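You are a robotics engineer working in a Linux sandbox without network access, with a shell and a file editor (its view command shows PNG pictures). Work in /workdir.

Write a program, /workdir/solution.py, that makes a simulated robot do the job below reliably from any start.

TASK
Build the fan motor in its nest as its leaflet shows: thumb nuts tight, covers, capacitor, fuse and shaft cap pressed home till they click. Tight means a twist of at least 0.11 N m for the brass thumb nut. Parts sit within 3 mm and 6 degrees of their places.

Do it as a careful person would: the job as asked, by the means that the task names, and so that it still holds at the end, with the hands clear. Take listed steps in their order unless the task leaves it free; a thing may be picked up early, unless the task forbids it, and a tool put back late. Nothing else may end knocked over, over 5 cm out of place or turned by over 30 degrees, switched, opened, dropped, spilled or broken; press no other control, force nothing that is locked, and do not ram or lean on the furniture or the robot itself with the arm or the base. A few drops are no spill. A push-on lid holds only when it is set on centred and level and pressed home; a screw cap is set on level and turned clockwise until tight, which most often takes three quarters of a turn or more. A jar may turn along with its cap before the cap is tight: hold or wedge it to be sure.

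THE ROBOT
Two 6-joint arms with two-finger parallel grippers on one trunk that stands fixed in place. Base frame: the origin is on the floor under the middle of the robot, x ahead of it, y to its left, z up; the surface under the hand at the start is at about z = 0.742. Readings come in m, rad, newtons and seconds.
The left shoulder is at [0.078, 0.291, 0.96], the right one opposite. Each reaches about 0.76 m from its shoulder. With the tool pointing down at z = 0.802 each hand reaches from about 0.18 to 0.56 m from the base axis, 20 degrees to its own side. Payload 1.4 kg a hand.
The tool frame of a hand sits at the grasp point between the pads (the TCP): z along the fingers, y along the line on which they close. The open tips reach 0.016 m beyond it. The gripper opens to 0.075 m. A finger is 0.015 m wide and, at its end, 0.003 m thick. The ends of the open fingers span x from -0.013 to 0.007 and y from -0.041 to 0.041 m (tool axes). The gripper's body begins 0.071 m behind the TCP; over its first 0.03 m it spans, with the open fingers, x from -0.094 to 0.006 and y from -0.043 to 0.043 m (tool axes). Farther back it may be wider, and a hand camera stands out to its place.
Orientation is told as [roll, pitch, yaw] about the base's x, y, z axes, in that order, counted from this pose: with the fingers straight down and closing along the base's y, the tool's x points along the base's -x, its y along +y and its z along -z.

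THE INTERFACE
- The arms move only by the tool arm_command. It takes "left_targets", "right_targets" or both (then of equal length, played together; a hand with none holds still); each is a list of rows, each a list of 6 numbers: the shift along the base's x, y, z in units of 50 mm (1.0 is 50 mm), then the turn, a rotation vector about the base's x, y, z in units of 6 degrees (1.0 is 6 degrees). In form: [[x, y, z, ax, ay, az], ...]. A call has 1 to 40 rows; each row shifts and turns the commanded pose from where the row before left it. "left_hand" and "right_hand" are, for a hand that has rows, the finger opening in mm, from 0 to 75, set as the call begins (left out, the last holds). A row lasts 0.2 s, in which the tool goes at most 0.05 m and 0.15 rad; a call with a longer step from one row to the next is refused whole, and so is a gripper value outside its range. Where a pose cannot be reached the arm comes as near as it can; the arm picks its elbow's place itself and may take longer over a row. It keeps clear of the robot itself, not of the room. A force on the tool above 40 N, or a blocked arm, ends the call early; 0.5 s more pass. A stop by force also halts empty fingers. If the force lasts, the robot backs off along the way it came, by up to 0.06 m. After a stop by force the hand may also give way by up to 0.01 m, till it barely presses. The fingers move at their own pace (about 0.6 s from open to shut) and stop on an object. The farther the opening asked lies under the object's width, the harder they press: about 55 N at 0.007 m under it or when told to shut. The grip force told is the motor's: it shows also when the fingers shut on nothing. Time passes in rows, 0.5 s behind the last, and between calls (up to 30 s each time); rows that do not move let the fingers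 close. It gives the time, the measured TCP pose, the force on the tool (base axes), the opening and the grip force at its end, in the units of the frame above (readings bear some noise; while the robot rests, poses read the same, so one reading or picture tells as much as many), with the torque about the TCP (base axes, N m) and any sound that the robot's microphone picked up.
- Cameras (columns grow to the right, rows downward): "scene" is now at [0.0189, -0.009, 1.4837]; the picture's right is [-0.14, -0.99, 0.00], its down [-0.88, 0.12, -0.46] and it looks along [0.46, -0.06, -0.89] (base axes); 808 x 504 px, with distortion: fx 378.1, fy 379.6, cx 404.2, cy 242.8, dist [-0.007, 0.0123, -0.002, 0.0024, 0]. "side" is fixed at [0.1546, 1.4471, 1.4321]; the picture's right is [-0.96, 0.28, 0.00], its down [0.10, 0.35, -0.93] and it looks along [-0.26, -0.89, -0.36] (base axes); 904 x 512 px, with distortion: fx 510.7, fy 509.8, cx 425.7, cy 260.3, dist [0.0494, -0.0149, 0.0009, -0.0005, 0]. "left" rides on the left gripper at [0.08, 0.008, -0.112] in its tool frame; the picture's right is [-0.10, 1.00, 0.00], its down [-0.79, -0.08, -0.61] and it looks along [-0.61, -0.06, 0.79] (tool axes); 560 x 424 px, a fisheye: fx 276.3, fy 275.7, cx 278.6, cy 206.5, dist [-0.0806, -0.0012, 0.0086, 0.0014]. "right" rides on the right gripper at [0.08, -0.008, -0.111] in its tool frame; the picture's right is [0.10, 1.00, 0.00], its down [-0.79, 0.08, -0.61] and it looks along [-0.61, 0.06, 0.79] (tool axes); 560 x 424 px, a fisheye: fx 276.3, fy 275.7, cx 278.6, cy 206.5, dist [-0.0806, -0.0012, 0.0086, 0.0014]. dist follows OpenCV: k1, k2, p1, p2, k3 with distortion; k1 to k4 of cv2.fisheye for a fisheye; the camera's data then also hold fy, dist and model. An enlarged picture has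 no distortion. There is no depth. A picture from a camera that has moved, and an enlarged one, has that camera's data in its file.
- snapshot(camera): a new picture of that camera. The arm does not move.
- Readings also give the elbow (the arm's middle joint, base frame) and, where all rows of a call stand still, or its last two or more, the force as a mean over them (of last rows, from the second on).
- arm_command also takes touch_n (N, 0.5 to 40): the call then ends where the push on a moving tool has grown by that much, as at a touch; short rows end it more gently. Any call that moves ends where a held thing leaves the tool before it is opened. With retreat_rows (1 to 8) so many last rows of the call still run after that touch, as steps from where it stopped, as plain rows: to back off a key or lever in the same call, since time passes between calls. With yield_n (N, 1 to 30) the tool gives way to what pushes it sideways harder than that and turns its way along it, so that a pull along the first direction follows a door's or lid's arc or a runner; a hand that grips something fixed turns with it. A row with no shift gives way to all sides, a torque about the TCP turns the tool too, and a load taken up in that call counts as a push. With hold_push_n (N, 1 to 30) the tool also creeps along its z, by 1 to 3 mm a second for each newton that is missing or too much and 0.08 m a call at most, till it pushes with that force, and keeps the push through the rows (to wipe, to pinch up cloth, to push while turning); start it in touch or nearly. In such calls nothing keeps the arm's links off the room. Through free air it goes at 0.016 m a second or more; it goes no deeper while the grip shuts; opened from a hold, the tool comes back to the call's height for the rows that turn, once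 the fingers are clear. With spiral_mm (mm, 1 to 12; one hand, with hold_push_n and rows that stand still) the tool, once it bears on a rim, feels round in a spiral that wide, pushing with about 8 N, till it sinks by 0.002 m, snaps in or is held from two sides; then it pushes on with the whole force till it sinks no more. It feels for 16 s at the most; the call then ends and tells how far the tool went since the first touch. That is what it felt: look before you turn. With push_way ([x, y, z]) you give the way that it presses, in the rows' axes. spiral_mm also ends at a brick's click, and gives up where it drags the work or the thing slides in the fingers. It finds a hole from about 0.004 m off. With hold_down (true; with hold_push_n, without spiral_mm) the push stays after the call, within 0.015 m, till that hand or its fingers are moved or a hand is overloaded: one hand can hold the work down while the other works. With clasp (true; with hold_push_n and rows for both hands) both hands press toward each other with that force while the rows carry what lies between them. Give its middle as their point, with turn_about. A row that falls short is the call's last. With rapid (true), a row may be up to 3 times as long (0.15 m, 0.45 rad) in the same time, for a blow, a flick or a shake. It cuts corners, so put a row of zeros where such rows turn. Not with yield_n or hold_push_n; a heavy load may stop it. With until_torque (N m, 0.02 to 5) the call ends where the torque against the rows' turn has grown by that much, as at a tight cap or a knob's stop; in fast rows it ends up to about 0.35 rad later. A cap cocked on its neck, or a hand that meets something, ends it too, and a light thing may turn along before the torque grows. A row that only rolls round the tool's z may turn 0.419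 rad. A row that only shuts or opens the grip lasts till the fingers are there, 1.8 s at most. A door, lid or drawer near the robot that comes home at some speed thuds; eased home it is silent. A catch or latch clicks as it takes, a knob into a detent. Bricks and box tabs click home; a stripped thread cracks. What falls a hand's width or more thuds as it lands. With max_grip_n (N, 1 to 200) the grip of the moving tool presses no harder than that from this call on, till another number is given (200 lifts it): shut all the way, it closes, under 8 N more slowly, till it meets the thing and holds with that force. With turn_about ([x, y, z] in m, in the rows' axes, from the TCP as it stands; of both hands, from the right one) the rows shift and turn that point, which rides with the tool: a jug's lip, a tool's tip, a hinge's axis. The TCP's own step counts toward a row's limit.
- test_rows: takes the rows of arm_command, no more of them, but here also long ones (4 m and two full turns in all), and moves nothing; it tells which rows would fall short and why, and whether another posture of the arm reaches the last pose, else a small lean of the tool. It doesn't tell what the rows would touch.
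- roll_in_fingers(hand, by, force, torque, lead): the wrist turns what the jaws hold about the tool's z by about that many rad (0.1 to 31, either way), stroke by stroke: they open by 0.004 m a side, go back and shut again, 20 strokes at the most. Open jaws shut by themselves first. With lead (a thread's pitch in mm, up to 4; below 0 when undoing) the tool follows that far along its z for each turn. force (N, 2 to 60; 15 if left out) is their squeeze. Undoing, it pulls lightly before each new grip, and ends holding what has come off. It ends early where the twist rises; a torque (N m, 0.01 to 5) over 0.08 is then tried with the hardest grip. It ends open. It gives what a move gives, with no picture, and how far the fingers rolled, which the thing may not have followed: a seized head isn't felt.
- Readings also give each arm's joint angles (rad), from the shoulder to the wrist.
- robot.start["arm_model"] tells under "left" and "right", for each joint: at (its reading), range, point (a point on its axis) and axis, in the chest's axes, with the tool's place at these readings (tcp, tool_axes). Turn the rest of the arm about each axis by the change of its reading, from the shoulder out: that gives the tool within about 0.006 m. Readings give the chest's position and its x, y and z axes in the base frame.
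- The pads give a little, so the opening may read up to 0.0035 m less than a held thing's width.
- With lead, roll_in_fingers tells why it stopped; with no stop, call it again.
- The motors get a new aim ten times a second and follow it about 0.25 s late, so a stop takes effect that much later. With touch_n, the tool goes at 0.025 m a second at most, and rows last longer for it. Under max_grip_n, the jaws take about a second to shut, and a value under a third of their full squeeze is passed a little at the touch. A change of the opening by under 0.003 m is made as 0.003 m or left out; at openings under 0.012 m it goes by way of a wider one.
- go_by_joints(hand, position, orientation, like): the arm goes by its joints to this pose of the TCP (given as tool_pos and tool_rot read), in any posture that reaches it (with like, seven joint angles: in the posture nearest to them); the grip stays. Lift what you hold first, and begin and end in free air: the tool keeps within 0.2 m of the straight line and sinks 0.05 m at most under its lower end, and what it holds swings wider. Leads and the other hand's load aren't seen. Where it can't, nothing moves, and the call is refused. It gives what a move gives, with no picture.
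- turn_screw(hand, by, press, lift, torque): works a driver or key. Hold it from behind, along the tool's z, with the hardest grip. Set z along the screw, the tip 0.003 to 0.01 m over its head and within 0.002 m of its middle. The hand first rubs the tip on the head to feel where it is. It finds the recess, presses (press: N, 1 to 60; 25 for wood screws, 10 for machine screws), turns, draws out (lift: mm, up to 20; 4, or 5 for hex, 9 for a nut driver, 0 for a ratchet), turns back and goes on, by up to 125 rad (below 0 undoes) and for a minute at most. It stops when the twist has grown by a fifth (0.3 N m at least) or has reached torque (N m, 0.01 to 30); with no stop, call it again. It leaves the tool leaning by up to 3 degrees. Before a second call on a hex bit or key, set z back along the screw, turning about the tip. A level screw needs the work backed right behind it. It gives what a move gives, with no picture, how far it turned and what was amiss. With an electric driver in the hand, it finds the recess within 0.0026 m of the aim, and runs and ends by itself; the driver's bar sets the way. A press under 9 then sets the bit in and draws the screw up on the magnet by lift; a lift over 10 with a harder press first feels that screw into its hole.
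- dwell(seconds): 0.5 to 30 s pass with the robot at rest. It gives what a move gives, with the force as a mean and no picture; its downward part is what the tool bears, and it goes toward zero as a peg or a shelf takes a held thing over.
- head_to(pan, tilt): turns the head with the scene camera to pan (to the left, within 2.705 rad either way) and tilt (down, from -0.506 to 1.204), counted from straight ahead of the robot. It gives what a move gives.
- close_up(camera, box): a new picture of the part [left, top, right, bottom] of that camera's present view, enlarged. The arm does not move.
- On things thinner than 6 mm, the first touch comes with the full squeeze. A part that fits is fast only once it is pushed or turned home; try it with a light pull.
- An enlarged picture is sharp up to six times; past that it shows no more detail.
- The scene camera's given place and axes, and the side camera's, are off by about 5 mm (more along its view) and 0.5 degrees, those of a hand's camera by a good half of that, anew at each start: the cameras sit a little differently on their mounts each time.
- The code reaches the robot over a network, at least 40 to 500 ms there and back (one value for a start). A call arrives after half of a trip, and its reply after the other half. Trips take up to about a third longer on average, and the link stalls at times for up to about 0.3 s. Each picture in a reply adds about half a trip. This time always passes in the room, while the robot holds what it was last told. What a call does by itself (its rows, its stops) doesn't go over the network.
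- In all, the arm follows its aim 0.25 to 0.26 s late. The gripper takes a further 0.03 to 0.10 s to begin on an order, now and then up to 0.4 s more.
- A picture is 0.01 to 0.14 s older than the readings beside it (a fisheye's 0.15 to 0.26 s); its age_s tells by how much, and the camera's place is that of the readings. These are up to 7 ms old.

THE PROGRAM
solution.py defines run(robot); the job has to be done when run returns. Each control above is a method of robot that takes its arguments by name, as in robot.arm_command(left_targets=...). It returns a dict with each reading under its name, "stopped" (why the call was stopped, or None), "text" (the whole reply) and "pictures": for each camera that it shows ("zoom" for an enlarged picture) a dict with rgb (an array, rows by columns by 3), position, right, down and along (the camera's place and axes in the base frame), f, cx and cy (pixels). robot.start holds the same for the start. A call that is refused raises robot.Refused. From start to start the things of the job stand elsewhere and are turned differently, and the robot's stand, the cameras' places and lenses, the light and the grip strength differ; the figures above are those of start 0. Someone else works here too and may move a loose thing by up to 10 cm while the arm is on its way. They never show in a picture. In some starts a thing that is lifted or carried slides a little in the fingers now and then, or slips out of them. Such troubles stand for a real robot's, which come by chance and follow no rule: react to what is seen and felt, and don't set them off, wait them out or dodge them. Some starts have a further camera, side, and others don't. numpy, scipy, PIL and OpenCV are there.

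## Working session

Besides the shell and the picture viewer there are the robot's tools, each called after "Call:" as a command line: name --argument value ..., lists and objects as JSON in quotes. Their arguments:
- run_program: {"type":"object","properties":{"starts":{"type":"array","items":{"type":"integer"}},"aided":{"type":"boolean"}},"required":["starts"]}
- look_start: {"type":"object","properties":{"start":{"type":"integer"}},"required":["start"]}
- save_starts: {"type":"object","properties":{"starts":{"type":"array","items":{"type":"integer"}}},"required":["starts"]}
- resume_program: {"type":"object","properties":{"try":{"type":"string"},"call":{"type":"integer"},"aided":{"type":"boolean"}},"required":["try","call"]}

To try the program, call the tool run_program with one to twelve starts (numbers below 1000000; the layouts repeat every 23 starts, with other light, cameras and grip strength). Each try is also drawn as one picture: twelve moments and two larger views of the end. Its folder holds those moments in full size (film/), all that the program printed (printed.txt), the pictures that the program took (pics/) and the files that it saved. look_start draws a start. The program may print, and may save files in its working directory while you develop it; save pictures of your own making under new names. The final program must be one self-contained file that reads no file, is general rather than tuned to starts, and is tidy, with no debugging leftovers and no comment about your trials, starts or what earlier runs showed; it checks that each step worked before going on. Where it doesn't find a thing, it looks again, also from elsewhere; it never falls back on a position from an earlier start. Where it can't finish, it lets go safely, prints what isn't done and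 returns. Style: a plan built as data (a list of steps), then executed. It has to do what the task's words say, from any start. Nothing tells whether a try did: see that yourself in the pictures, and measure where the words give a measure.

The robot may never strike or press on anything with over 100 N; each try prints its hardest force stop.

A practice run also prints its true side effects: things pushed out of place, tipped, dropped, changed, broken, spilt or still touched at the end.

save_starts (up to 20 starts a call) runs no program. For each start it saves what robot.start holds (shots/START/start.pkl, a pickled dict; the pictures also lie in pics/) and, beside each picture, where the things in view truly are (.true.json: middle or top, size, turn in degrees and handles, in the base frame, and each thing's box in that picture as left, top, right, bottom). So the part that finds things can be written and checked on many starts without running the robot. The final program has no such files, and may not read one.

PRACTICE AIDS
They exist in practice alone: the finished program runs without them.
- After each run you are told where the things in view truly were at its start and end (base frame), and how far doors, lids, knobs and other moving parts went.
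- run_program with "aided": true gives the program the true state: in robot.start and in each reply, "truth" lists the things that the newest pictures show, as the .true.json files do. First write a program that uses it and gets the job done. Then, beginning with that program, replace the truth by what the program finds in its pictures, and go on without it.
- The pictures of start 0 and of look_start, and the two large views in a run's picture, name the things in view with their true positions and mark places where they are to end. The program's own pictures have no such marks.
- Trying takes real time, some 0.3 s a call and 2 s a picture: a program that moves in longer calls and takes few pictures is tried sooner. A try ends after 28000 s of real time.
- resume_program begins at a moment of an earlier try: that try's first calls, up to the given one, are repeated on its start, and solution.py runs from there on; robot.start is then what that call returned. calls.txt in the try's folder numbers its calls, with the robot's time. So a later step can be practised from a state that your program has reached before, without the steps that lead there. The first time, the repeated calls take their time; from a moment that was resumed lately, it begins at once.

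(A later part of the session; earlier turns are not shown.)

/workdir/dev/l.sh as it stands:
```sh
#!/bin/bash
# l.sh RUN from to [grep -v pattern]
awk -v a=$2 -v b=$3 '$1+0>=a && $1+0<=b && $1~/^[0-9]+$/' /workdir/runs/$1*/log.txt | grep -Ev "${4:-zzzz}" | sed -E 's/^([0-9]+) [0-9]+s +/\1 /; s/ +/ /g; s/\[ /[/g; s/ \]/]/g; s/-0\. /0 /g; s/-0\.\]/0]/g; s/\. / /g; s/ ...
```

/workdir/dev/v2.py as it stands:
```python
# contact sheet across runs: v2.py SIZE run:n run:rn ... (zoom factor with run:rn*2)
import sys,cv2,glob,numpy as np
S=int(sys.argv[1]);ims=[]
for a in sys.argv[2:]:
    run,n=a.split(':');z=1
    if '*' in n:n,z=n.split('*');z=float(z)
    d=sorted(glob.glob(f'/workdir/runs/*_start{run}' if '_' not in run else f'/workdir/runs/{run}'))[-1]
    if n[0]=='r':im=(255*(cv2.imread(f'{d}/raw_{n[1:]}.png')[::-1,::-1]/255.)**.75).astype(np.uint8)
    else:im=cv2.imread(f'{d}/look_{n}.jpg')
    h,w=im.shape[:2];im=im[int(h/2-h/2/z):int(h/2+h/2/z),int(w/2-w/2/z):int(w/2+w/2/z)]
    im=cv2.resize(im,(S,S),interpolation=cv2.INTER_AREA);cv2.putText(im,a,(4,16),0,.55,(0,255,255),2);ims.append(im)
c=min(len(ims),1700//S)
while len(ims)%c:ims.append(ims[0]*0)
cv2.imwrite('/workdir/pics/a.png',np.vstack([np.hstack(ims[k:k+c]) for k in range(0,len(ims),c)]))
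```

```bash
cd /workdir; n=$(grep "STEP 5 " runs/061_start209/log.txt | cut -d' ' -f1); bash dev/l.sh 061_start209 $n 476 'home_in|see nest|nudge|approach|marks|withdraw|let_go|inspect|park' | cut -c1-140 | awk '$1>150' | head -120
```

```text
151 r descend.glide 9 tcp [478.2 -220.8 785.5] F [1 0.3 0] w32.2 g0 
152 r descend.glide 5 tcp [477.9 -222 772] F [0.2 -0.6 1.1] w32.2 g0 
153 r take.grip 2 tcp [477.5 -222.1 771.1] F [0.7 0 1.5] w17.2 g52 
154 r take.settle 20 at [112.8 -148.6 34.7] tilt [-0.1 0.3] yaw 150.7 F [0.4 -0.5 0.4] w17.2 g52 
155 see capacitor ok sup 0.72 n217 d [-1 -0.2 0.5] [-0.9 1.7 0.1] at [112.2 -149.8 35] tilt [0.4 2.2] yaw 150.7
155 PLAN capacitor right pitch 20>22 final True cost 5.3 open 24 goal at [66 0 14.3] tilt [8 0] yaw 180.0
157 r travel.settle 25 at [66.5 -1.4 24.6] tilt [7.9 0.4] yaw 180.0 F [0.3 0.4 -1.2] w17.2 g52 
159 see capacitor ok sup 0.72 n217 d [0.3 0.5 -0.7] [1.4 -1 -0.2] at [65.6 -2.4 22.9] tilt [8.2 -0.8] yaw -179.9
163 r enter.glide 4 at [66.7 1 19.5] tilt [8 -0.4] yaw 180.0 F [-1.5 -0.4 0.5] w17.2 g52 
164 r enter.rub 15 at [65.3 -1 16.2] tilt [8.2 0.1] yaw 179.9 F [-0.9 -0.6 -0.3] w17.2 g53 
166 see capacitor ok sup 0.68 n217 d [0.1 0.3 -0.1] [0.2 -0.1 0] at [65.5 -1.1 16.7] tilt [8.2 0] yaw 179.9
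174 see capacitor ok sup 0.54 n270 d [0.2 1.3 4.8] [0.3 3 1.4] at [64.7 0.4 17.7] tilt [2.3 2] yaw -178.7
174 ==== STEP 6 press the capacitor home
175 r thumb.settle 16 tcp [558.3 -84.3 816.2] F [-2.4 -1.1 -0.2] w27.1 g0 
176 r thumb.grip 2 tcp [558.7 -84.1 816.3] F [-2.4 -1.5 0.2] w0.0 g39 
178 r thumb.rub 19 tcp [557.7 -84.1 805.7] F [2.6 1.1 1.9] w0.0 g39 
179 r press.push 3 tcp [557.5 -84.3 805.1] F [4 0.9 4.7] w0.0 g40 
180 r press.push 3 tcp [556.4 -84.3 803.6] F [-1.8 -0.8 6.5] w0.0 g39 
181 r press.push 3 tcp [556.2 -84.4 802.5] F [0.8 0.9 10.8] w0.0 g39 
182 r press.push 3 tcp [555.8 -84.7 801.4] F [0.7 -0.4 14.8] w0.0 g40 
183 r press.push 3 tcp [554.3 -84.5 800.3] F [-1.6 -1.3 18.8] w0.0 g39 
184 r press.push 3 tcp [552.5 -84.7 797.8] F [0.1 -0.2 22.6] w0.0 g40 
185 r press.push 3 tcp [551.6 -84.8 796.4] F [-0.1 -0.6 27.8] w0.0 g39 
186 r press.push 4 tcp [558.9 -84.1 807] F [-3.3 -1.9 -0.4] w0.0 g39 
187 r thumb.grip 2 tcp [560.9 -83.1 808.2] F [1.7 -0.3 1.6] w24.0 g0 
188 r thumb.glide 6 tcp [559.4 -83.4 827.7] F [1.3 -0.4 -0.8] w24.0 g0 
191 see capacitor ok sup 0.54 n260 d [0.1 0.7 4.4] [-0.2 3.3 1.4] at [65.1 0.1 17.1] tilt [2.1 2.5] yaw -178.6
192 r thumb.settle 17 tcp [563.6 -81.8 816.4] F [1.6 -0.8 0.2] w24.0 g0 
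193 r thumb.grip 2 tcp [560.7 -83.1 810.7] F [-0.2 0.1 -0.1] w0.0 g40 
195 r thumb.rub 17 tcp [559.7 -82.8 806.1] F [1.3 0.2 3.1] w0.0 g40 
196 r press.push 3 tcp [559.2 -83.1 805] F [-3.7 -1.2 2.3] w0.0 g40 
197 r press.push 3 tcp [559.1 -83 804.1] F [1.5 0.3 7] w0.0 g40 
198 r press.push 3 tcp [558.7 -83.4 802.8] F [1.8 0 12.8] w0.0 g40 
199 r press.push 3 tcp [557.6 -82.8 801.5] F [-0.7 0.5 16.2] w0.0 g40 
200 r press.push 3 tcp [557 -83.7 800.4] F [-1.1 -1.2 19.5] w0.0 g40 
201 r press.push 3 tcp [554.8 -83.9 797.8] F [2.1 0.8 24.2] w0.0 g41 
202 r press.push 3 tcp [553.4 -83.6 796.4] F [-1.3 0.5 26.6] w0.0 g40 
203 r press.push 3 tcp [551.3 -83.5 790.6] F [-1.3 -0.8 28.3] w0.0 g40 
204 r press.push 4 tcp [559.5 -82.4 805.9] F [-1.8 -1.5 3.2] w0.0 g40 
205 r thumb.grip 2 tcp [560.5 -82.1 807.8] F [1 -0.5 0.6] w24.0 g0 
206 r thumb.glide 6 tcp [560.8 -81.8 826.6] F [-2.8 -1.7 0.4] w24.0 g0 
209 see capacitor ok sup 0.59 n270 d [-0.7 -0.5 5.1] [2.5 -2.5 0.6] at [65.8 0.2 17.8] tilt [0.1 -3.5] yaw -179.4
210 r thumb.settle 16 tcp [555.4 -84.2 812.5] F [-1.5 -0.8 -1] w24.0 g0 
211 r thumb.grip 2 tcp [555.8 -83.7 813.4] F [-0.7 -0.5 -0.1] w0.0 g40 
213 r thumb.rub 18 tcp [555.2 -85.2 807.7] F [-2.8 -0.6 -0.5] w0.0 g40 
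214 r press.push 3 tcp [553.5 -84.9 804.9] F [-2.8 -1.4 1] w0.0 g40 
215 r press.push 3 tcp [552.8 -84.4 803.2] F [-3.6 -1 5.2] w0.0 g40 
216 r press.push 3 tcp [552.8 -85.3 802.2] F [-2.8 0 8.8] w0.0 g40 
217 r press.push 3 tcp [551.8 -85.1 801.1] F [-1.1 -0.7 13.7] w0.0 g40 
218 r press.push 3 tcp [551.8 -85.7 800.2] F [1.8 -1.1 20] w0.0 g40 
219 r press.push 3 tcp [549.5 -85.1 798.3] F [0.4 -0.1 21.2] w0.0 g40 
220 r press.push 3 tcp [548.2 -85.6 796.2] F [-0.4 0.6 25] w0.0 g40 
221 r press.push 3 tcp [546.2 -86.3 790.3] F [2.1 1 28] w0.0 g40 
222 r press.push 4 tcp [554 -84.5 805.2] F [-1.8 -0.8 3.6] w0.0 g41 
223 r thumb.grip 2 tcp [556.1 -82.2 807.6] F [0.1 -0.3 0.5] w24.0 g0 
224 r thumb.glide 6 tcp [557.4 -82 828.8] F [-0.2 0.5 0.5] w24.0 g0 
227 see capacitor ok sup 0.53 n256 d [0.9 1.3 4.1] [-0.6 3 0.5] at [65.3 0.7 17.1] tilt [1.6 2.5] yaw -179.6
228 r thumb.settle 18 tcp [560 -84 811.8] F [2.9 1.4 -0.1] w24.0 g0 
229 r thumb.grip 2 tcp [561.1 -84.3 815.8] F [-2.3 -0.5 0.2] w0.0 g40 
231 r thumb.rub 19 tcp [559.7 -85.3 806.1] F [1.9 0.4 2.6] w0.0 g40 
232 r press.push 3 tcp [557.9 -85.6 805.4] F [-0.2 0 0.4] w0.0 g40 
233 r press.push 3 tcp [557.5 -85.5 804] F [2.3 2 7.1] w0.0 g40 
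234 r press.push 3 tcp [556.7 -86 802.3] F [-2.8 -1.6 9.8] w0.0 g40 
235 r press.push 3 tcp [556.7 -85.9 801.4] F [0.2 -0.6 16.4] w0.0 g40 
236 r press.push 3 tcp [555.8 -85.6 800.6] F [1.8 0 19] w0.0 g40 
237 r press.push 3 tcp [553.4 -85.9 797.9] F [1 -0.3 22.2] w0.0 g40 
238 r press.push 3 tcp [552.4 -86.1 796.5] F [-0.3 -0.2 25.5] w0.0 g41 
239 r press.push 3 tcp [550.3 -86.7 790.6] F [-0.6 -0.2 27.7] w0.0 g40 
240 r press.push 4 tcp [562.9 -83.3 808.4] F [3.7 1 0.7] w0.0 g40 
241 r thumb.grip 2 tcp [562.1 -83.7 807.7] F [-1.7 -0.1 -0.7] w24.0 g0 
242 r thumb.glide 6 tcp [561.9 -83.2 828.7] F [0.2 0 -0.9] w24.0 g0 
245 see capacitor ok sup 0.56 n256 d [-0.2 0.3 4.9] [2.7 -2.5 1.5] at [65.6 0.9 17.9] tilt [0.2 -3.6] yaw -178.6
246 r thumb.settle 18 tcp [556.6 -85.4 818.9] F [-2.1 -0.4 -1.5] w24.0 g0 
247 r thumb.grip 2 tcp [556.7 -85.4 819.1] F [-1.3 -0.5 0] w0.0 g40 
249 r thumb.rub 20 tcp [553.3 -86.1 805.4] F [-1.1 -0.4 0.6] w0.0 g40 
250 r press.push 3 tcp [553.3 -86.4 804.7] F [2.4 -0.1 4.8] w0.0 g40 
251 r press.push 3 tcp [552.1 -86.1 803.2] F [-2.4 -0.6 6.2] w0.0 g40 
252 r press.push 3 tcp [551.9 -87 801.8] F [-3.1 -1.1 10.3] w0.0 g40 
253 r press.push 3 tcp [551.3 -86.7 801] F [-0.5 -0.2 14.8] w0.0 g39 
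254 r press.push 3 tcp [549.5 -85.3 799.8] F [-0.1 -1.3 18] w0.0 g40 
255 r press.push 3 tcp [548.9 -87.7 798] F [-0.3 -0.3 22.9] w0.0 g40 
256 r press.push 3 tcp [547.2 -86.7 796.3] F [1.3 0.9 27] w0.0 g40 
257 r press.push 3 tcp [545 -87.5 790.5] F [-0.6 -0.7 28.5] w0.0 g40 
258 r press.push 3 tcp [544.7 -87.7 789.1] F [-1.2 -0.5 31.5] w0.0 g40 
259 r press.push 4 tcp [553.3 -85.2 805.6] F [2.4 0.8 2.2] w0.0 g40 
260 r thumb.grip 2 tcp [553.5 -84.6 809.1] F [0.6 -0.4 1.4] w24.0 g0 
261 r thumb.glide 6 tcp [557.4 -85.9 828.8] F [-0.2 -0.1 -0.3] w24.0 g0 
264 see capacitor ok sup 0.52 n260 d [0.7 1.3 4.6] [-0.6 2.8 1.6] at [65.3 0.7 17.6] tilt [1.5 2.4] yaw -178.5
265 r thumb.settle 18 tcp [561.4 -81.1 811.6] F [-0.9 -0.4 -0.5] w24.0 g0 
266 r thumb.grip 2 tcp [562.5 -81.8 811.8] F [1.5 -0.7 0.2] w0.0 g40 
268 r thumb.rub 17 tcp [560.8 -82.6 807.7] F [-2.5 -1.1 0.4] w0.0 g40 
269 r press.push 3 tcp [561.5 -82.4 806.3] F [1.7 0.7 3.1] w0.0 g40 
270 r press.push 3 tcp [561.2 -82.3 804.7] F [2.7 1.4 7.3] w0.0 g40 
271 r press.push 3 tcp [559.9 -82.2 803.2] F [-1.4 -0.1 10] w0.0 g41 
272 r press.push 3 tcp [558.8 -80.4 801.7] F [-1.5 0 12.9] w0.0 g40 
273 r press.push 3 tcp [558.2 -82 800.8] F [-1 -0.1 17.9] w0.0 g40 
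274 r press.push 3 tcp [556.2 -82.2 798.1] F [-1 -0.5 21.3] w0.0 g40 
275 r press.push 3 tcp [555.7 -81.8 797.3] F [1.6 -0.2 26.9] w0.0 g40 
276 r press.push 3 tcp [553.7 -82.1 791.5] F [1.2 0.7 29.6] w0.0 g40 
277 r press.push 3 tcp [552.8 -82 790.3] F [1.3 0.6 32.2] w0.0 g40 
278 r press.push 4 tcp [561.3 -81.1 806.5] F [-3.7 -1.3 3.1] w0.0 g40 
279 r thumb.grip 2 tcp [562.8 -81.1 808.9] F [0 -0.6 0.7] w24.0 g0 
280 r thumb.glide 6 tcp [563.3 -81.5 827.2] F [-0.8 -1 -0.6] w24.0 g0 
283 see capacitor ok sup 0.61 n260 d [0.1 0.5 5] [2.9 -2.3 1.2] at [65.7 1.1 18] tilt [0.5 -3.6] yaw -178.8
283 PRINT Trouble: the capacitor does not go home
288 SURVEY lost []
288 PLAN capacitor right pitch 16>16 final False cost 14.2 open 52 goal at [181.7 -149 0] tilt [0 0] yaw -179.5
291 r travel.settle 41 tcp [545.6 -76.3 828.8] F [1.2 0.7 0.2] w52.0 g0 
292 see capacitor NO sup 0.45 n188 d [0.6 1 1.2] [0.6 -0.4 -0.5] at [65.7 1.1 18] tilt [0.5 -3.6] yaw -178.8
292 see capacitor ok sup 0.72 n186 d [2.9 -0.2 -1.6] [4.4 -1.5 -1.4] at [67.1 0.6 17.6] tilt [2.2 -6.9] yaw 179.9
294 see capacitor ok sup 0.73 n190 d [0.4 1.6 -1] [0.3 -0.2 0.2] at [66.8 1.4 17.5] tilt [2.2 -7.2] yaw -180.0
295 r descend.glide 8 tcp [552.1 -83.4 801.4] F [-0.1 0.3 0.1] w52.0 g0 
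296 r descend.glide 5 tcp [551.9 -82.8 788.6] F [-0.3 0.8 0.9] w52.0 g0 
297 r take.grip 2 tcp [552 -82.7 788.5] F [0.5 0.1 3.1] w37.1 g51 
298 r take.settle 20 at [66 -1.6 45.6] tilt [2.5 -6.4] yaw 180.0 F [-1.8 0.3 -0.7] w37.1 g52 
299 see capacitor ok sup 0.73 n281 d [-0.3 0.4 0] [-2.3 -1.1 -1] at [66.2 -1.7 45.5] tilt [0 -5.6] yaw 179.0
301 r travel.settle 25 at [182.9 -148.5 17.5] tilt [-2.3 0.8] yaw 179.9 F [1.6 -0.1 -0.2] w37.1 g52 
302 see capacitor ok sup 0.79 n273 d [-0.1 0 0.1] [0.2 0.3 -0.2] at [182.8 -148.6 17.5] tilt [-1.9 0.8] yaw 179.7
303 r set_aside.rub 22 at [180.4 -148.2 0.8] tilt [-0.1 -0.1] yaw -179.4 F [2.1 1.1 2.6] w37.1 g52 
306 PLAN capacitor right pitch 20>20 final True cost 9.5 open 32 goal at [66 0 14.3] tilt [8 0] yaw -0.0
```

```bash
cd /workdir; n=$(grep "STEP 5 " runs/061_start209/log.txt | cut -d' ' -f1); bash dev/l.sh 061_start209 $n 476 'zzz' | grep "marks\|PLAN\|PRINT\|OTHERW" | cut -c1-120 | head -40; bash dev/l.sh 061_start209 $n 150 'zzz' | grep "see cap" | cut -c1-130; grep -n "def read_marks" -A22 src/55_bench.py; grep -n "def label" -A12 src/20_models.py; grep -n "def marks" -A22 src/30_vision.py; sed -n 128,137p src/20_models.py
```

```text
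107 PRINT The fuse has clicked home.
107 PLAN capacitor right pitch 2>2 final False cost 19.8 open 52 goal at [173 -136.8 9] tilt [33.3 -46.6] yaw -33.2
111 marks 0.3>2.9 
116 marks 2.9>5.5 
123 PLAN capacitor right pitch 50>-40 final False cost 16.3 open 52 goal at [111 -149.7 0] tilt [0 0] yaw 150.5
127 marks 5.5>6.0 
137 marks 6.0>6.0 
145 PLAN capacitor right pitch 20>20 final True cost 9.5 open 32 goal at [66 0 14.3] tilt [8 0] yaw -0.0
148 marks 6.0>6.0 
150 marks 6.0>6.0 
155 marks 6.0>6.0 
155 PLAN capacitor right pitch 20>22 final True cost 5.3 open 24 goal at [66 0 14.3] tilt [8 0] yaw 180.0
283 PRINT Trouble: the capacitor does not go home
288 PLAN capacitor right pitch 16>16 final False cost 14.2 open 52 goal at [181.7 -149 0] tilt [0 0] yaw -179.5
292 marks 6.0>6.0 
294 marks 6.0>6.0 
299 marks 6.0>6.0 
306 PLAN capacitor right pitch 20>20 final True cost 9.5 open 32 goal at [66 0 14.3] tilt [8 0] yaw -0.0
309 marks 6.0>6.0 
316 marks 6.0>6.0 
316 PLAN capacitor right pitch 20>20 final True cost 5.7 open 24 goal at [66 0 14.3] tilt [8 0] yaw -180.0
467 PRINT Trouble: the capacitor does not go home
472 PLAN capacitor None
472 PLAN capacitor None
472 PLAN capacitor None
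472 PLAN capacitor None
472 PLAN capacitor right pitch 45>45 final True cost 22.4 open 53 goal at [-24.1 -159.5 9] tilt [56.9 6.4] yaw 150.0
476 PRINT Trouble: the capacitor is not where it was
111 see capacitor ok sup 0.71 n194 d [-2.8 -1.8 -0.1] [-0.3 1.1 -0.7] at [139.2 -168.9 9] tilt [28.3 49.8] yaw -123.3
116 see capacitor ok sup 0.70 n248 d [-1.1 0 -0.5] [0.5 -0.2 0.3] at [136.1 -171.1 39.8] tilt [27.9 50] yaw -170.0
119 see capacitor ok sup 0.80 n249 d [0.1 0.1 0.2] [-0.2 0 0.1] at [172 -135.9 29.5] tilt [33.3 -46.6] yaw -27.8
127 see capacitor ok sup 0.73 n151 d [0.7 -2.6 -1.2] [-0.8 -0.6 -0.8] at [172.4 -136 9] tilt [32.6 -47.1] yaw -10.4
129 see capacitor ok sup 0.73 n254 d [-0.1 0.3 -0.5] [-0.1 -0.3 -0.8] at [171.8 -135.9 9] tilt [32 -47.5] yaw 4.7
137 see capacitor ok sup 0.56 n309 d [0.5 0.7 -0.2] [0.2 0.5 0.2] at [171 -136.4 43.3] tilt [32.1 -47.4] yaw -89.4
141 see capacitor ok sup 0.85 n306 d [0.3 0.3 -2.2] [-0.6 0.6 -0.1] at [113.3 -148.9 16.6] tilt [-0.5 0] yaw 150.8
148 see capacitor ok sup 0.68 n140 d [2.5 -0.5 -0.2] [-0.4 0 0.6] at [112.8 -148.6 0] tilt [-0.1 0.2] yaw 151.1
150 see capacitor ok sup 0.74 n168 d [0 -0.3 0.1] [-0.1 0 -0.3] at [112.8 -148.6 0] tilt [-0.2 0.3] yaw 150.9
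236:    def read_marks(self, hand, thing):
237-        """Tells whether the last picture agrees on which end of a thing is its top, and turns it over in the belief if not."""
238-        if not thing.kind.marks:
239-            return True
240-        T = self.pose(thing)
241-        shown, lead = self.view.right_way_round(thing.kind, T, self.in_the_way(hand, self.view, thing), thing.sure)
242-        thing.sure = min(lead, 6)
243-        if shown is not T:
244-            self.belief.set(thing, self.belief[thing] @ inverse(T) @ shown, self.IN_HAND if thing.holder else self.ON_TABLE)
245-        return shown is T
246-
247-    def check_hold(self, hand, thing, points=()):
248-        """Sees how a thing sits in the fingers, also if it has swung or slid between them; some points are to be in the picture too."""
249-        kind, seen = thing.kind, 0.0
250-        if hand.width > min(kind.jaws) * MM / 2:
251-            self.view = hand.picture(np.vstack([carry(self.pose(thing), kind.corners), *points]), 10 * MM)
252-            seen = self.study(hand, self.view, thing, 0.38)
253-            if seen < 0.65:
254-                tool, T = hand.true(), self.pose(thing)
255-                axes = np.kron(np.eye(2), tool[:3, :3])
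256-                poses = [motion(np.r_[0, 0, 0, tool[:3, 1] * swing], carry(tool, PAD)) @ T for swing in self.SWINGS[:None if seen < 0.5 else 11]]
257-                poses += [moved(T, -UP * slide) for slide in np.arange(0.012, kind.height / 2, 0.012)]
258-                merit, support, rival = self.best_fit(hand, thing, poses, axes @ spread((4, 0.7, 4), (1, 5, 1)) @ axes.T, 12 * MM)
64:def label(x, y, z, *bands):
65-    """Marks for a box: large print on its top, bands with and without print on its broad faces, and none elsewhere."""
66-    def patch(normal, sign, xs, ys, zs, lag=(0, 0.6, 0)):
67-        grid = np.array(list(itertools.product(xs, ys, zs)))
68-        return Mark(np.array([grid - lag, grid + lag]), np.array(normal), sign, 0.08)
69-
70-    across, deep = np.linspace(-0.65 * y, 0.65 * y, 21), np.linspace(-0.3 * x, 0.3 * x, 6)
71-    return (patch(UP, 1, deep, across, [z]), patch(-UP, -1, deep, across, [0]),
72-            *(patch((0, side, 0), -1, deep, [side * y], np.linspace(0.2 * z, 0.8 * z, 21), (0, 0, 0.6)) for side in (1, -1)),
73-            *(patch((side, 0, 0), sign, [side * x], across, np.linspace(low, high, 6)) for side in (1, -1) for sign, low, high in bands))
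74-
75-
76-def mouth(radius, step, height):
    "felt ring": Kind([Prism(18, (0, 16), bore=11.2, bevel=0.3)], (((115, 106, 82), (228, 210, 168)),),
                      holds=(8, 11), jaws=(36, 36), reversible=True, squash=3.5, thumb=(27, 16)),
    "capacitor": Kind([Prism((9, 19), (0, 30), 0.9, bevel=0.9)], (BLACK, ((70, 66, 62), (118, 110, 102))), holds=(12,), jaws=(18, 38), turns=2, thumb=(0, 30),
                      stands=False, lies=True, marks=label(9, 19, 30, (1, 19, 25), (-1, 2.5, 6))),
    "fuse": Kind([Prism((7, 11), (0, 24), 0.6, bevel=0.6)], (((125, 120, 108), (240, 232, 218)),),
                 holds=(9,), jaws=(14, 22), turns=2, thumb=(0, 24), stands=False, lies=True, marks=label(7, 11, 24, (1, 15.5, 19.5), (-1, 13.1, 13.9), (-1, 2.5, 5.5))),
    "shaft cap": Kind([Prism(7.5, (0, 20.1), bevel=0.4, shows="tbso"), Prism(7.2, (20.1, 21.7), shows="to"),
                       Prism(4.8, (21.7, 23.3), shows="")], (((112, 88, 14), (232, 190, 54)),),
                      holds=(6,), jaws=(15, 15), thumb=(0, 23.3), stands=False, lies=True, marks=mouth(7.4, 20, 23.3)),
    "spacer": Kind([Prism(8, (0, 12), bore=4.5, bevel=0.4, mouth=0.8, shows="tbsT")], (((55, 16, 12), (175, 76, 65)),),
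```

```bash
cd /workdir; python dev/v2.py 400 061_start209:111 061_start209:116 061_start209:129 061_start209:148 061_start209:159 061_start209:166 061_start209:174 061_start209:209 061_start209:294 061_start209:299 061_start209:320 061_start209:467
```

```text
(no output)
```

View /workdir/pics/a.png

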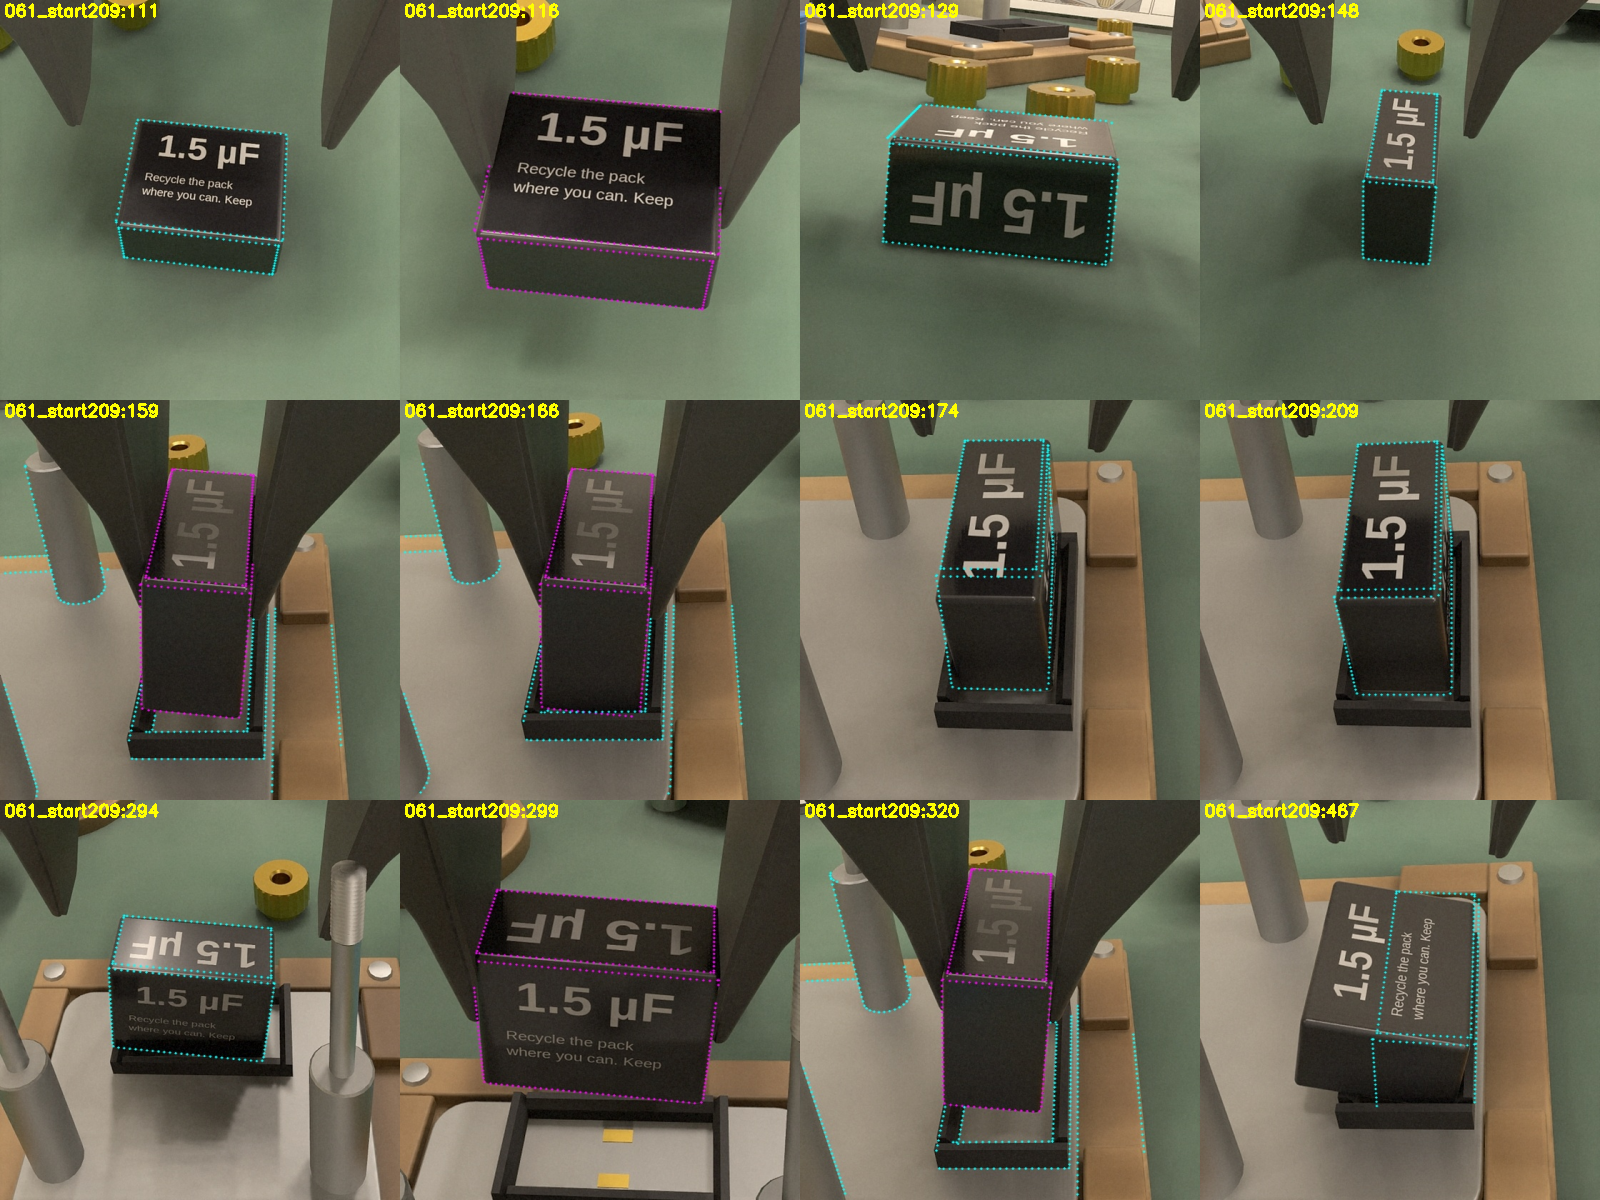

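```bash
cd /workdir; cat src/72_fitting.py; grep -n "def rub" -A22 src/50_hand.py; bash dev/l.sh 061_start209 157 174 'zzz' | cut -c1-130;  bash dev/l.sh 061_start209 318 345 'see nest|press' | cut -c1-130
```

```text
# ---------------------------------------------------------------- fitting a part

class Fitting:
    """A held part on its way down into its seat."""

    OFFSETS = np.array([(0, 0), (0, 0), (1.3, 0), (-1.3, 0), (0, 1), (0, -1), (2.4, 0), (-2.4, 0), (1.2, 1.2), (-1.2, -1.2),
                        (1.2, -1.2), (-1.2, 1.2)]) * MM

    def __init__(self, bench, thing, step, plan):
        self.bench, self.thing, self.step, self.plan, self.hand = bench, thing, step, plan, plan.hand
        self.goal = plan.tool @ inverse(plan.grasp)
        self.seat = pose(carry(bench.pose(bench.nest), np.array(step.seat) * MM), turn_onto(self.goal[:3, 2], UP) @ self.goal[:3, :3])
        self.drops = self.goal[2, 3] > self.seat[2, 3] + 2 * MM
        self.leans = angle_between(self.goal[:3, 2], UP) > 2.5 * DEG
        self.shallow = step.lead < 4
        self.guide = bench.last_built(step.guide)
        self.widest = min(0.45 * thing.kind.bulk.half.min(), 7 * MM)

    @property
    def point(self):
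        return self.bench.belief[self.thing][:3, 3]

    def foot(self):
        return self.bench.pose(self.thing)[:3, 3]

    def height(self):
        return self.foot()[2] - TABLE_Z

    def proud(self):
        """How far the part is over its seat."""
        return self.foot()[2] - self.seat[2, 3]

    def target(self, height, guided=False):
        """The place of the part's foot at a height over the table; if guided, on the axis of the part that it meets."""
        place = np.r_[self.goal[:2, 3], TABLE_Z + height]
        if guided and self.guide is not self.bench.nest:
            place[:2] = carry(self.bench.pose(self.guide), UP * self.guide.kind.height)[:2]
        return place

    def tool(self, place):
        return pose(place, self.goal[:3, :3]) @ inverse(self.bench.belief[self.thing])

    def look(self, place):
        bench = self.bench
        bench.orient(self.hand)
        bench.belief.loosen(self.thing, bench.IN_HAND / 9)
        bench.check_hold(self.hand, self.thing, [place - UP * 0.015])
        bench.study(self.hand, bench.view, self.guide)
        if clearance(gripper(self.hand.width), self.tool(self.goal[:3, 3]), bench.obstacles(), 0) < -4 * MM:
            raise Trouble(f"the {self.thing.name} has moved in the fingers")

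    def line_up(self, height):
        for _ in range(4):
            self.look(self.target(height, True))
            over = self.target(height + 8 * MM, True)
            tilt = np.linalg.norm(vector_of(self.bench.pose(self.thing) @ inverse(self.goal)))
            if np.linalg.norm((self.foot() - over) * [1, 1, 0.5]) < 3.5 * MM and tilt < 2 * DEG:
                break
            self.hand.settle(self.hand.line(self.tool(over), 0.01))

    def inside(self, gate, guided):
        """Whether the part is seen to be in a gate. Of a shallow one, its height alone does not tell."""
        miss = self.foot() - self.target(gate - self.step.lead * MM, guided)
        if not self.shallow:
            return np.linalg.norm(miss[:2]) < 6 * MM and self.height() < gate - 2.2 * MM
        miss[2], ray = max(miss[2] - (self.goal - self.seat)[2, 3], 0), unit(self.foot() - self.hand.camera()[:3, 3])
        return np.linalg.norm(miss - ray * (miss @ ray) / 2) < 1.4 * MM

    def enter(self, gate, guided):
        """Pokes the part into a gate; if it meets the rim, rubs it about there until it sinks in or is caught in the middle."""
        hand, drift, extra, trail, on_rim = self.hand, np.zeros(3), np.zeros(3), [], False
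        sight = spin(2, heading(self.foot() - hand.camera()[:3, 3]))[:, :2]
        for k, offset in enumerate(self.OFFSETS):
            place = self.target(gate, guided) + sight @ offset
            if not on_rim:
                if k or abs(self.height() - gate - 7 * MM) > 4 * MM:
                    hand.glide(self.tool(place + UP * 7 * MM))
                hand.home_in(self.point, place + UP * 7 * MM, (1, 1, 4))
                hand.glide(self.tool(place - drift - UP * min(self.step.lead, 4) * MM))
                if not self.shallow and self.inside(gate, guided):
                    return
                drift = np.clip(drift + (self.foot() - place) * [0.5, 0.5, 0], -3 * MM, 3 * MM)
            if self.step.gently:
                hand.rub(self.tool(place - drift - UP * 4 * MM), self.point, 0, 0)
            else:
                hand.rub(self.tool(place + extra - UP * MM), self.point, 1.2 + 0.1 * k, min((1 + k) * MM, self.widest))
            self.look(place)
            aside = np.linalg.norm((self.foot() - self.target(gate, guided))[:2])
            trail.append(self.foot())
            caught = k > 2 and aside < 1.5 * MM and np.ptp(trail[-3:], axis=0).max() < 0.5 * MM and self.height() < gate + MM
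            if caught or self.inside(gate, guided):
                return
            on_rim = not self.step.gently and (aside < 4 * MM or self.height() > gate + MM)
            if on_rim:
                extra = np.clip(extra + (place - self.foot()) * [0.5, 0.5, 0], -4 * MM, 4 * MM)
            else:
                hand.rise(gate + 7 * MM - self.height())
        self.thing.sure = -1.0 if self.thing.sure < 3 else 2.0
        raise Trouble(f"the {self.thing.name} does not go in")

    def lower(self, height, force):
        """Lets the part down to a height, where it bears on what it meets; tells whether a loose-fitting one got there."""
        tool = self.tool(self.target(height))
        self.hand.rub(tool, self.point, force, force * 2 * MM, self.hand.line(tool, 3 * MM))
        if self.height() > height + 3.5 * MM and not self.step.tight:
            self.look(self.target(height))
            return self.height() < height + 3.5 * MM
        return True

    def run(self):
        gates, end = np.array(self.step.gates) * MM, self.goal[2, 3] - TABLE_Z
        top = max(self.step.top * MM, end)
        travel(self.bench, self.hand, self.tool(self.target(top + 12 * MM, True)))
        try:
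            self.line_up(top)
            for _ in range(3):
                for k, gate in enumerate(gates):
                    if end + 2 * MM < gate < self.height() + 6 * MM:
                        self.enter(gate, k == 0)
                if self.shallow or self.lower(end, 0 if self.drops else 2):
                    return
            raise Trouble(f"the {self.thing.name} does not go down")
        except Trouble:
            self.hand.rise(max(0, top + 12 * MM - self.height()))
            raise

    def release(self):
        """Opens the fingers as far as there is room, and draws them off little by little."""
        hand, obstacles = self.hand, self.bench.obstacles()
        tools = [moved(hand.true(), UP * rise) for rise in (0, 0.012, 0.025)]
        roomy = (opening for opening in np.minimum(hand.width + np.arange(15, 7, -1) * MM, 0.075)
                 if min(clearance(gripper(opening), tool, obstacles, 0.003) for tool in tools) > 2 * MM)
        let_go(self.bench, hand, next(roomy, self.plan.opening), (0.008, 0.016, 0.025) if self.shallow else (0.025,))

    def accept(self):
        """Takes the part to be as low as its seat, which the camera cannot tell so well."""
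        self.bench.belief.values[self.thing] = moved(self.bench.pose(self.thing), -UP * self.proud())

    def sits(self, proud, lean):
        """Whether the part is at most so many mm over its seat, and leans by at most so many degrees."""
        return self.proud() < proud * MM and angle_between(self.bench.pose(self.thing)[:3, 2], UP) < lean * DEG

    def inspect(self):
        """Looks how the part sits once it is let go, from elsewhere too if it does not show well."""
        bench, hand, thing = self.bench, self.hand, self.thing
        hand.settle([hand.q])
        for swivel in (None, -0.6, 0.6):
            bench.put(thing, self.seat, spread((0.8, 0.8, 2), (2, 2, 1)))
            if swivel:
                travel(bench, hand, vantage(bench, hand, self.foot(), 0.17, swivel, 0.3))
            bench.orient(hand)
            if bench.look(hand, thing, spread(3, 6), need=0.45) or thing.clicked:
                return
            merit, rival = bench.leaning(hand, thing, (14, 28))
            if merit > 0.62:
                bench.put(thing, rival, bench.LEANING)
                return
        thing.lost, thing.built = True, False
        raise Trouble(f"the {thing.name} is not in its seat")

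    def touching(self, place):
        """A tool pose with the lowest fingertip at a place, and that tip. On a tall box, which might topple, it is steep."""
        hand, flat, obstacles = self.hand, self.plan.tool[:3, :3], self.bench.obstacles([self.thing])
        pitch = np.arctan2(-flat[2, 0], -flat[2, 2]) if self.thing.kind.turns == 2 else 0
        for steeper in (*np.arange(pitch - 36 * DEG, 4 * DEG, -4 * DEG), 0):
            turn = flat @ spin(1, steeper)
            tip = FINGERTIPS[np.argmin(FINGERTIPS @ turn[2])]
            tool = pose(place - turn @ tip, turn)
            if hand.reaches(tool, 0.15) and clearance(gripper(self.plan.opening), moved(tool, UP * 8 * MM), obstacles, 0.01) > 2 * MM:
                break
        return tool, tip

    def thumb(self, most, ahead, aside):
        """Presses with the fingertips on the part, which was let go, some mm off its middle as seen from the arm."""
        bench, hand = self.bench, self.hand
        opening, height = np.array(self.thing.kind.thumb) * MM
        shift = spin(2, heading(self.foot() - hand.base)) @ (ahead, aside, 0) * MM
        touch, tip = self.touching(carry(bench.pose(self.thing), UP * height) + shift)
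        if np.linalg.norm((touch - hand.true())[:3, 3]) > 0.05:
            travel(bench, hand, moved(touch, UP * 0.06), self.plan.opening)
        hand.settle(hand.line(moved(touch, UP * 8 * MM), 0.008))
        hand.grip(opening)
        bench.orient(hand)
        hand.sounds = ""
        hand.rub(touch, tip, 1.5, 0, hand.line(touch, 3 * MM))
        self.press(moved(touch, -UP * self.proud()), tip, most)
        hand.grip(self.plan.opening)
        hand.glide(moved(touch, UP * 0.02))

    def press(self, tool, point, most):
        """Pushes a point of the tool down ever harder, until there is a click; then eases off."""
        hand, force, aim = self.hand, 0, tool
        while force < most and not hand.clicked():
            aim = moved(tool, UP * max(0, (carry(hand.true(), point) - carry(tool, point))[2]))
            force = 0 if hand.push(aim, point, np.linspace(force, force + 4, 4)[1:]) else force + 4
            if not force:
                break
        hand.push(aim, point, np.linspace(force, 0, 4))
        self.thing.clicked |= hand.clicked()
150:    def rub(self, tool, point, force, radius, lead=()):
151-        """Touches down at a pose and bears on it, shaking and circling ever less, so that a held part feels about."""
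152-        share, swing = np.linspace(0, 1, len(self.SHAKE)), self.swing(self.q)
153-        circle = spin(2, 16 * share + self.reply["time_s"])[:, :, 0] * radius * np.interp(share, (0, 0.2, 0.85), (0, 1, 0))[:, None]
154-        path = self.joints(np.array([moved(tool, shift) for shift in circle]))
155-        self.feel([*self.leading(lead), *(q + self.bias(q) + self.forcing(q, -UP * force * min(1, 4 * part), point) + shake * swing
156-                                          for q, part, shake in zip(path, share, self.SHAKE))])
157-
158-    def push(self, tool, point, forces):
159-        """Aims at a pose and pushes a point of the tool straight down on top of that, a row for each force."""
160-        q = self.joints(tool)
161-        return self.move([q + self.forcing(q, -UP * force, point) for force in forces])
162-
163-    def home_in(self, point, place, within):
164-        """Nudges a point of the tool toward a place, till it is within some mm of it along each axis."""
165-        for _ in range(3):
166-            miss = place - carry(self.true(), point)
167-            if np.linalg.norm(miss / within) < MM or np.linalg.norm(self.wrench[:3]) > 5:
168-                break
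169-            self.nudge(point, miss)
170-
171-    def nudge(self, point, shift):
172-        """Shifts a point of the tool a little by shoulder and wrist alone, while friction holds the rest."""
157 r travel.settle 25 at [66.5 -1.4 24.6] tilt [7.9 0.4] yaw 180.0 F [0.3 0.4 -1.2] w17.2 g52 
158 see nest ok sup 0.79 n384 d [1.7 0.5 1.1] [0.2 -0.4 -0.2] 
159 see capacitor ok sup 0.72 n217 d [0.3 0.5 -0.7] [1.4 -1 -0.2] at [65.6 -2.4 22.9] tilt [8.2 -0.8] yaw -179.9
159 see nest ok sup 0.87 n315 d [-0.1 0.2 0.4] [0 0 -0.1] 
160 r home_in.nudge 2 at [67.4 1.7 25.6] tilt [7.8 -1.7] yaw -179.7 F [2.7 -0.2 0.1] w17.2 g52 
161 r home_in.nudge 2 at [64.4 0.3 25.5] tilt [8.5 -1.3] yaw -179.7 F [-1.6 -1.4 0.5] w17.2 g52 
162 r home_in.nudge 2 at [67.3 1.4 25.1] tilt [8 -1.5] yaw -179.8 F [-0.8 -0.6 0.1] w17.2 g52 
163 r enter.glide 4 at [66.7 1 19.5] tilt [8 -0.4] yaw 180.0 F [-1.5 -0.4 0.5] w17.2 g52 
164 r enter.rub 15 at [65.3 -1 16.2] tilt [8.2 0.1] yaw 179.9 F [-0.9 -0.6 -0.3] w17.2 g53 
165 see nest ok sup 0.79 n373 d [0 0.3 -0.5] [0.1 0 0] 
166 see capacitor ok sup 0.68 n217 d [0.1 0.3 -0.1] [0.2 -0.1 0] at [65.5 -1.1 16.7] tilt [8.2 0] yaw 179.9
166 see nest ok sup 0.90 n288 d [-0.2 -0.5 0.9] [0 0 -0.3] 
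167 r release.let_go 2 tcp [556.2 -87.6 789.7] F [-3.7 -0.5 -0.5] w17.2 g52 
168 r let_go.grip 2 tcp [557.2 -88.4 790.2] F [1.3 1.3 -0.1] w27.1 g0 
169 r withdraw.glide 4 tcp [557.3 -89.1 798.3] F [0.6 0.7 0] w27.1 g0 
170 r withdraw.glide 3 tcp [559.5 -86.1 813.9] F [-1.4 -0.4 -1.2] w27.1 g0 
171 r withdraw.glide 2 tcp [559.2 -89 818.8] F [-0.1 -0.1 -1.1] w27.1 g0 
172 r inspect.settle 16 tcp [560.2 -88.5 820.7] F [-0.6 -0.1 -0.6] w27.1 g0 
173 see nest ok sup 0.80 n416 d [1.2 -0.2 -0.6] [0.1 -0.1 0] 
174 see capacitor ok sup 0.54 n270 d [0.2 1.3 4.8] [0.3 3 1.4] at [64.7 0.4 17.7] tilt [2.3 2] yaw -178.7
174 ==== STEP 6 press the capacitor home
318 r travel.settle 26 at [66 -0.7 27.4] tilt [7.8 0.2] yaw -179.9 F [2.1 1 -0.1] w17.2 g52 
320 see capacitor ok sup 0.74 n209 d [0 0 -0.1] [0 0.1 -0.2] at [64.9 -1.3 25.8] tilt [8 0.5] yaw -179.8
321 r home_in.nudge 2 at [65.9 1 26.4] tilt [7.9 0.1] yaw -179.6 F [-0.5 0.1 0.2] w17.2 g52 
322 r home_in.nudge 2 at [66.5 0.2 24] tilt [7.8 0.3] yaw -179.8 F [-2.5 -0.5 0.2] w17.2 g52 
323 r enter.glide 4 at [66.4 0.3 15.9] tilt [8.1 -0.2] yaw -179.9 F [3 2.4 0.4] w17.2 g52 
324 r enter.rub 15 at [65.1 0.4 15.4] tilt [8.1 0.2] yaw -179.8 F [1.4 1.2 1.7] w17.2 g52 
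326 see capacitor ok sup 0.70 n207 d [-0.1 -0.1 0.2] [0 0.1 -0.2] at [65.5 -0.4 15.9] tilt [8.2 0.2] yaw 179.9
327 r release.let_go 2 tcp [557.6 -87 790.8] F [1.7 1.6 -0.4] w17.2 g52 
328 r let_go.grip 2 tcp [554.5 -88 786] F [-0.7 0 0] w26.2 g0 
329 r withdraw.glide 3 tcp [556.2 -87.7 798.3] F [2.1 0.4 -0.6] w26.2 g0 
330 r withdraw.glide 3 tcp [555.5 -87.1 804.1] F [-0.3 -0.5 -0.9] w26.2 g0 
331 r withdraw.glide 3 tcp [555.7 -88.9 811.5] F [0.4 0.9 -1.3] w26.2 g0 
332 r inspect.settle 16 tcp [555.8 -88 812.6] F [0.6 -0.1 0.9] w26.2 g0 
334 see capacitor ok sup 0.62 n280 d [3.6 -0.1 6] [0.1 0.2 2.4] at [68.4 2 19] tilt [0.3 0.1] yaw -177.8
335 r thumb.settle 16 tcp [561.4 -84.6 814.7] F [-0.7 0.3 -0.1] w26.2 g0 
336 r thumb.grip 2 tcp [560.6 -85.2 811] F [2.1 1.9 -0.1] w0.0 g39 
338 r thumb.rub 16 tcp [558.6 -84.9 807.7] F [-2.2 -0.6 0.4] w0.0 g39 
```

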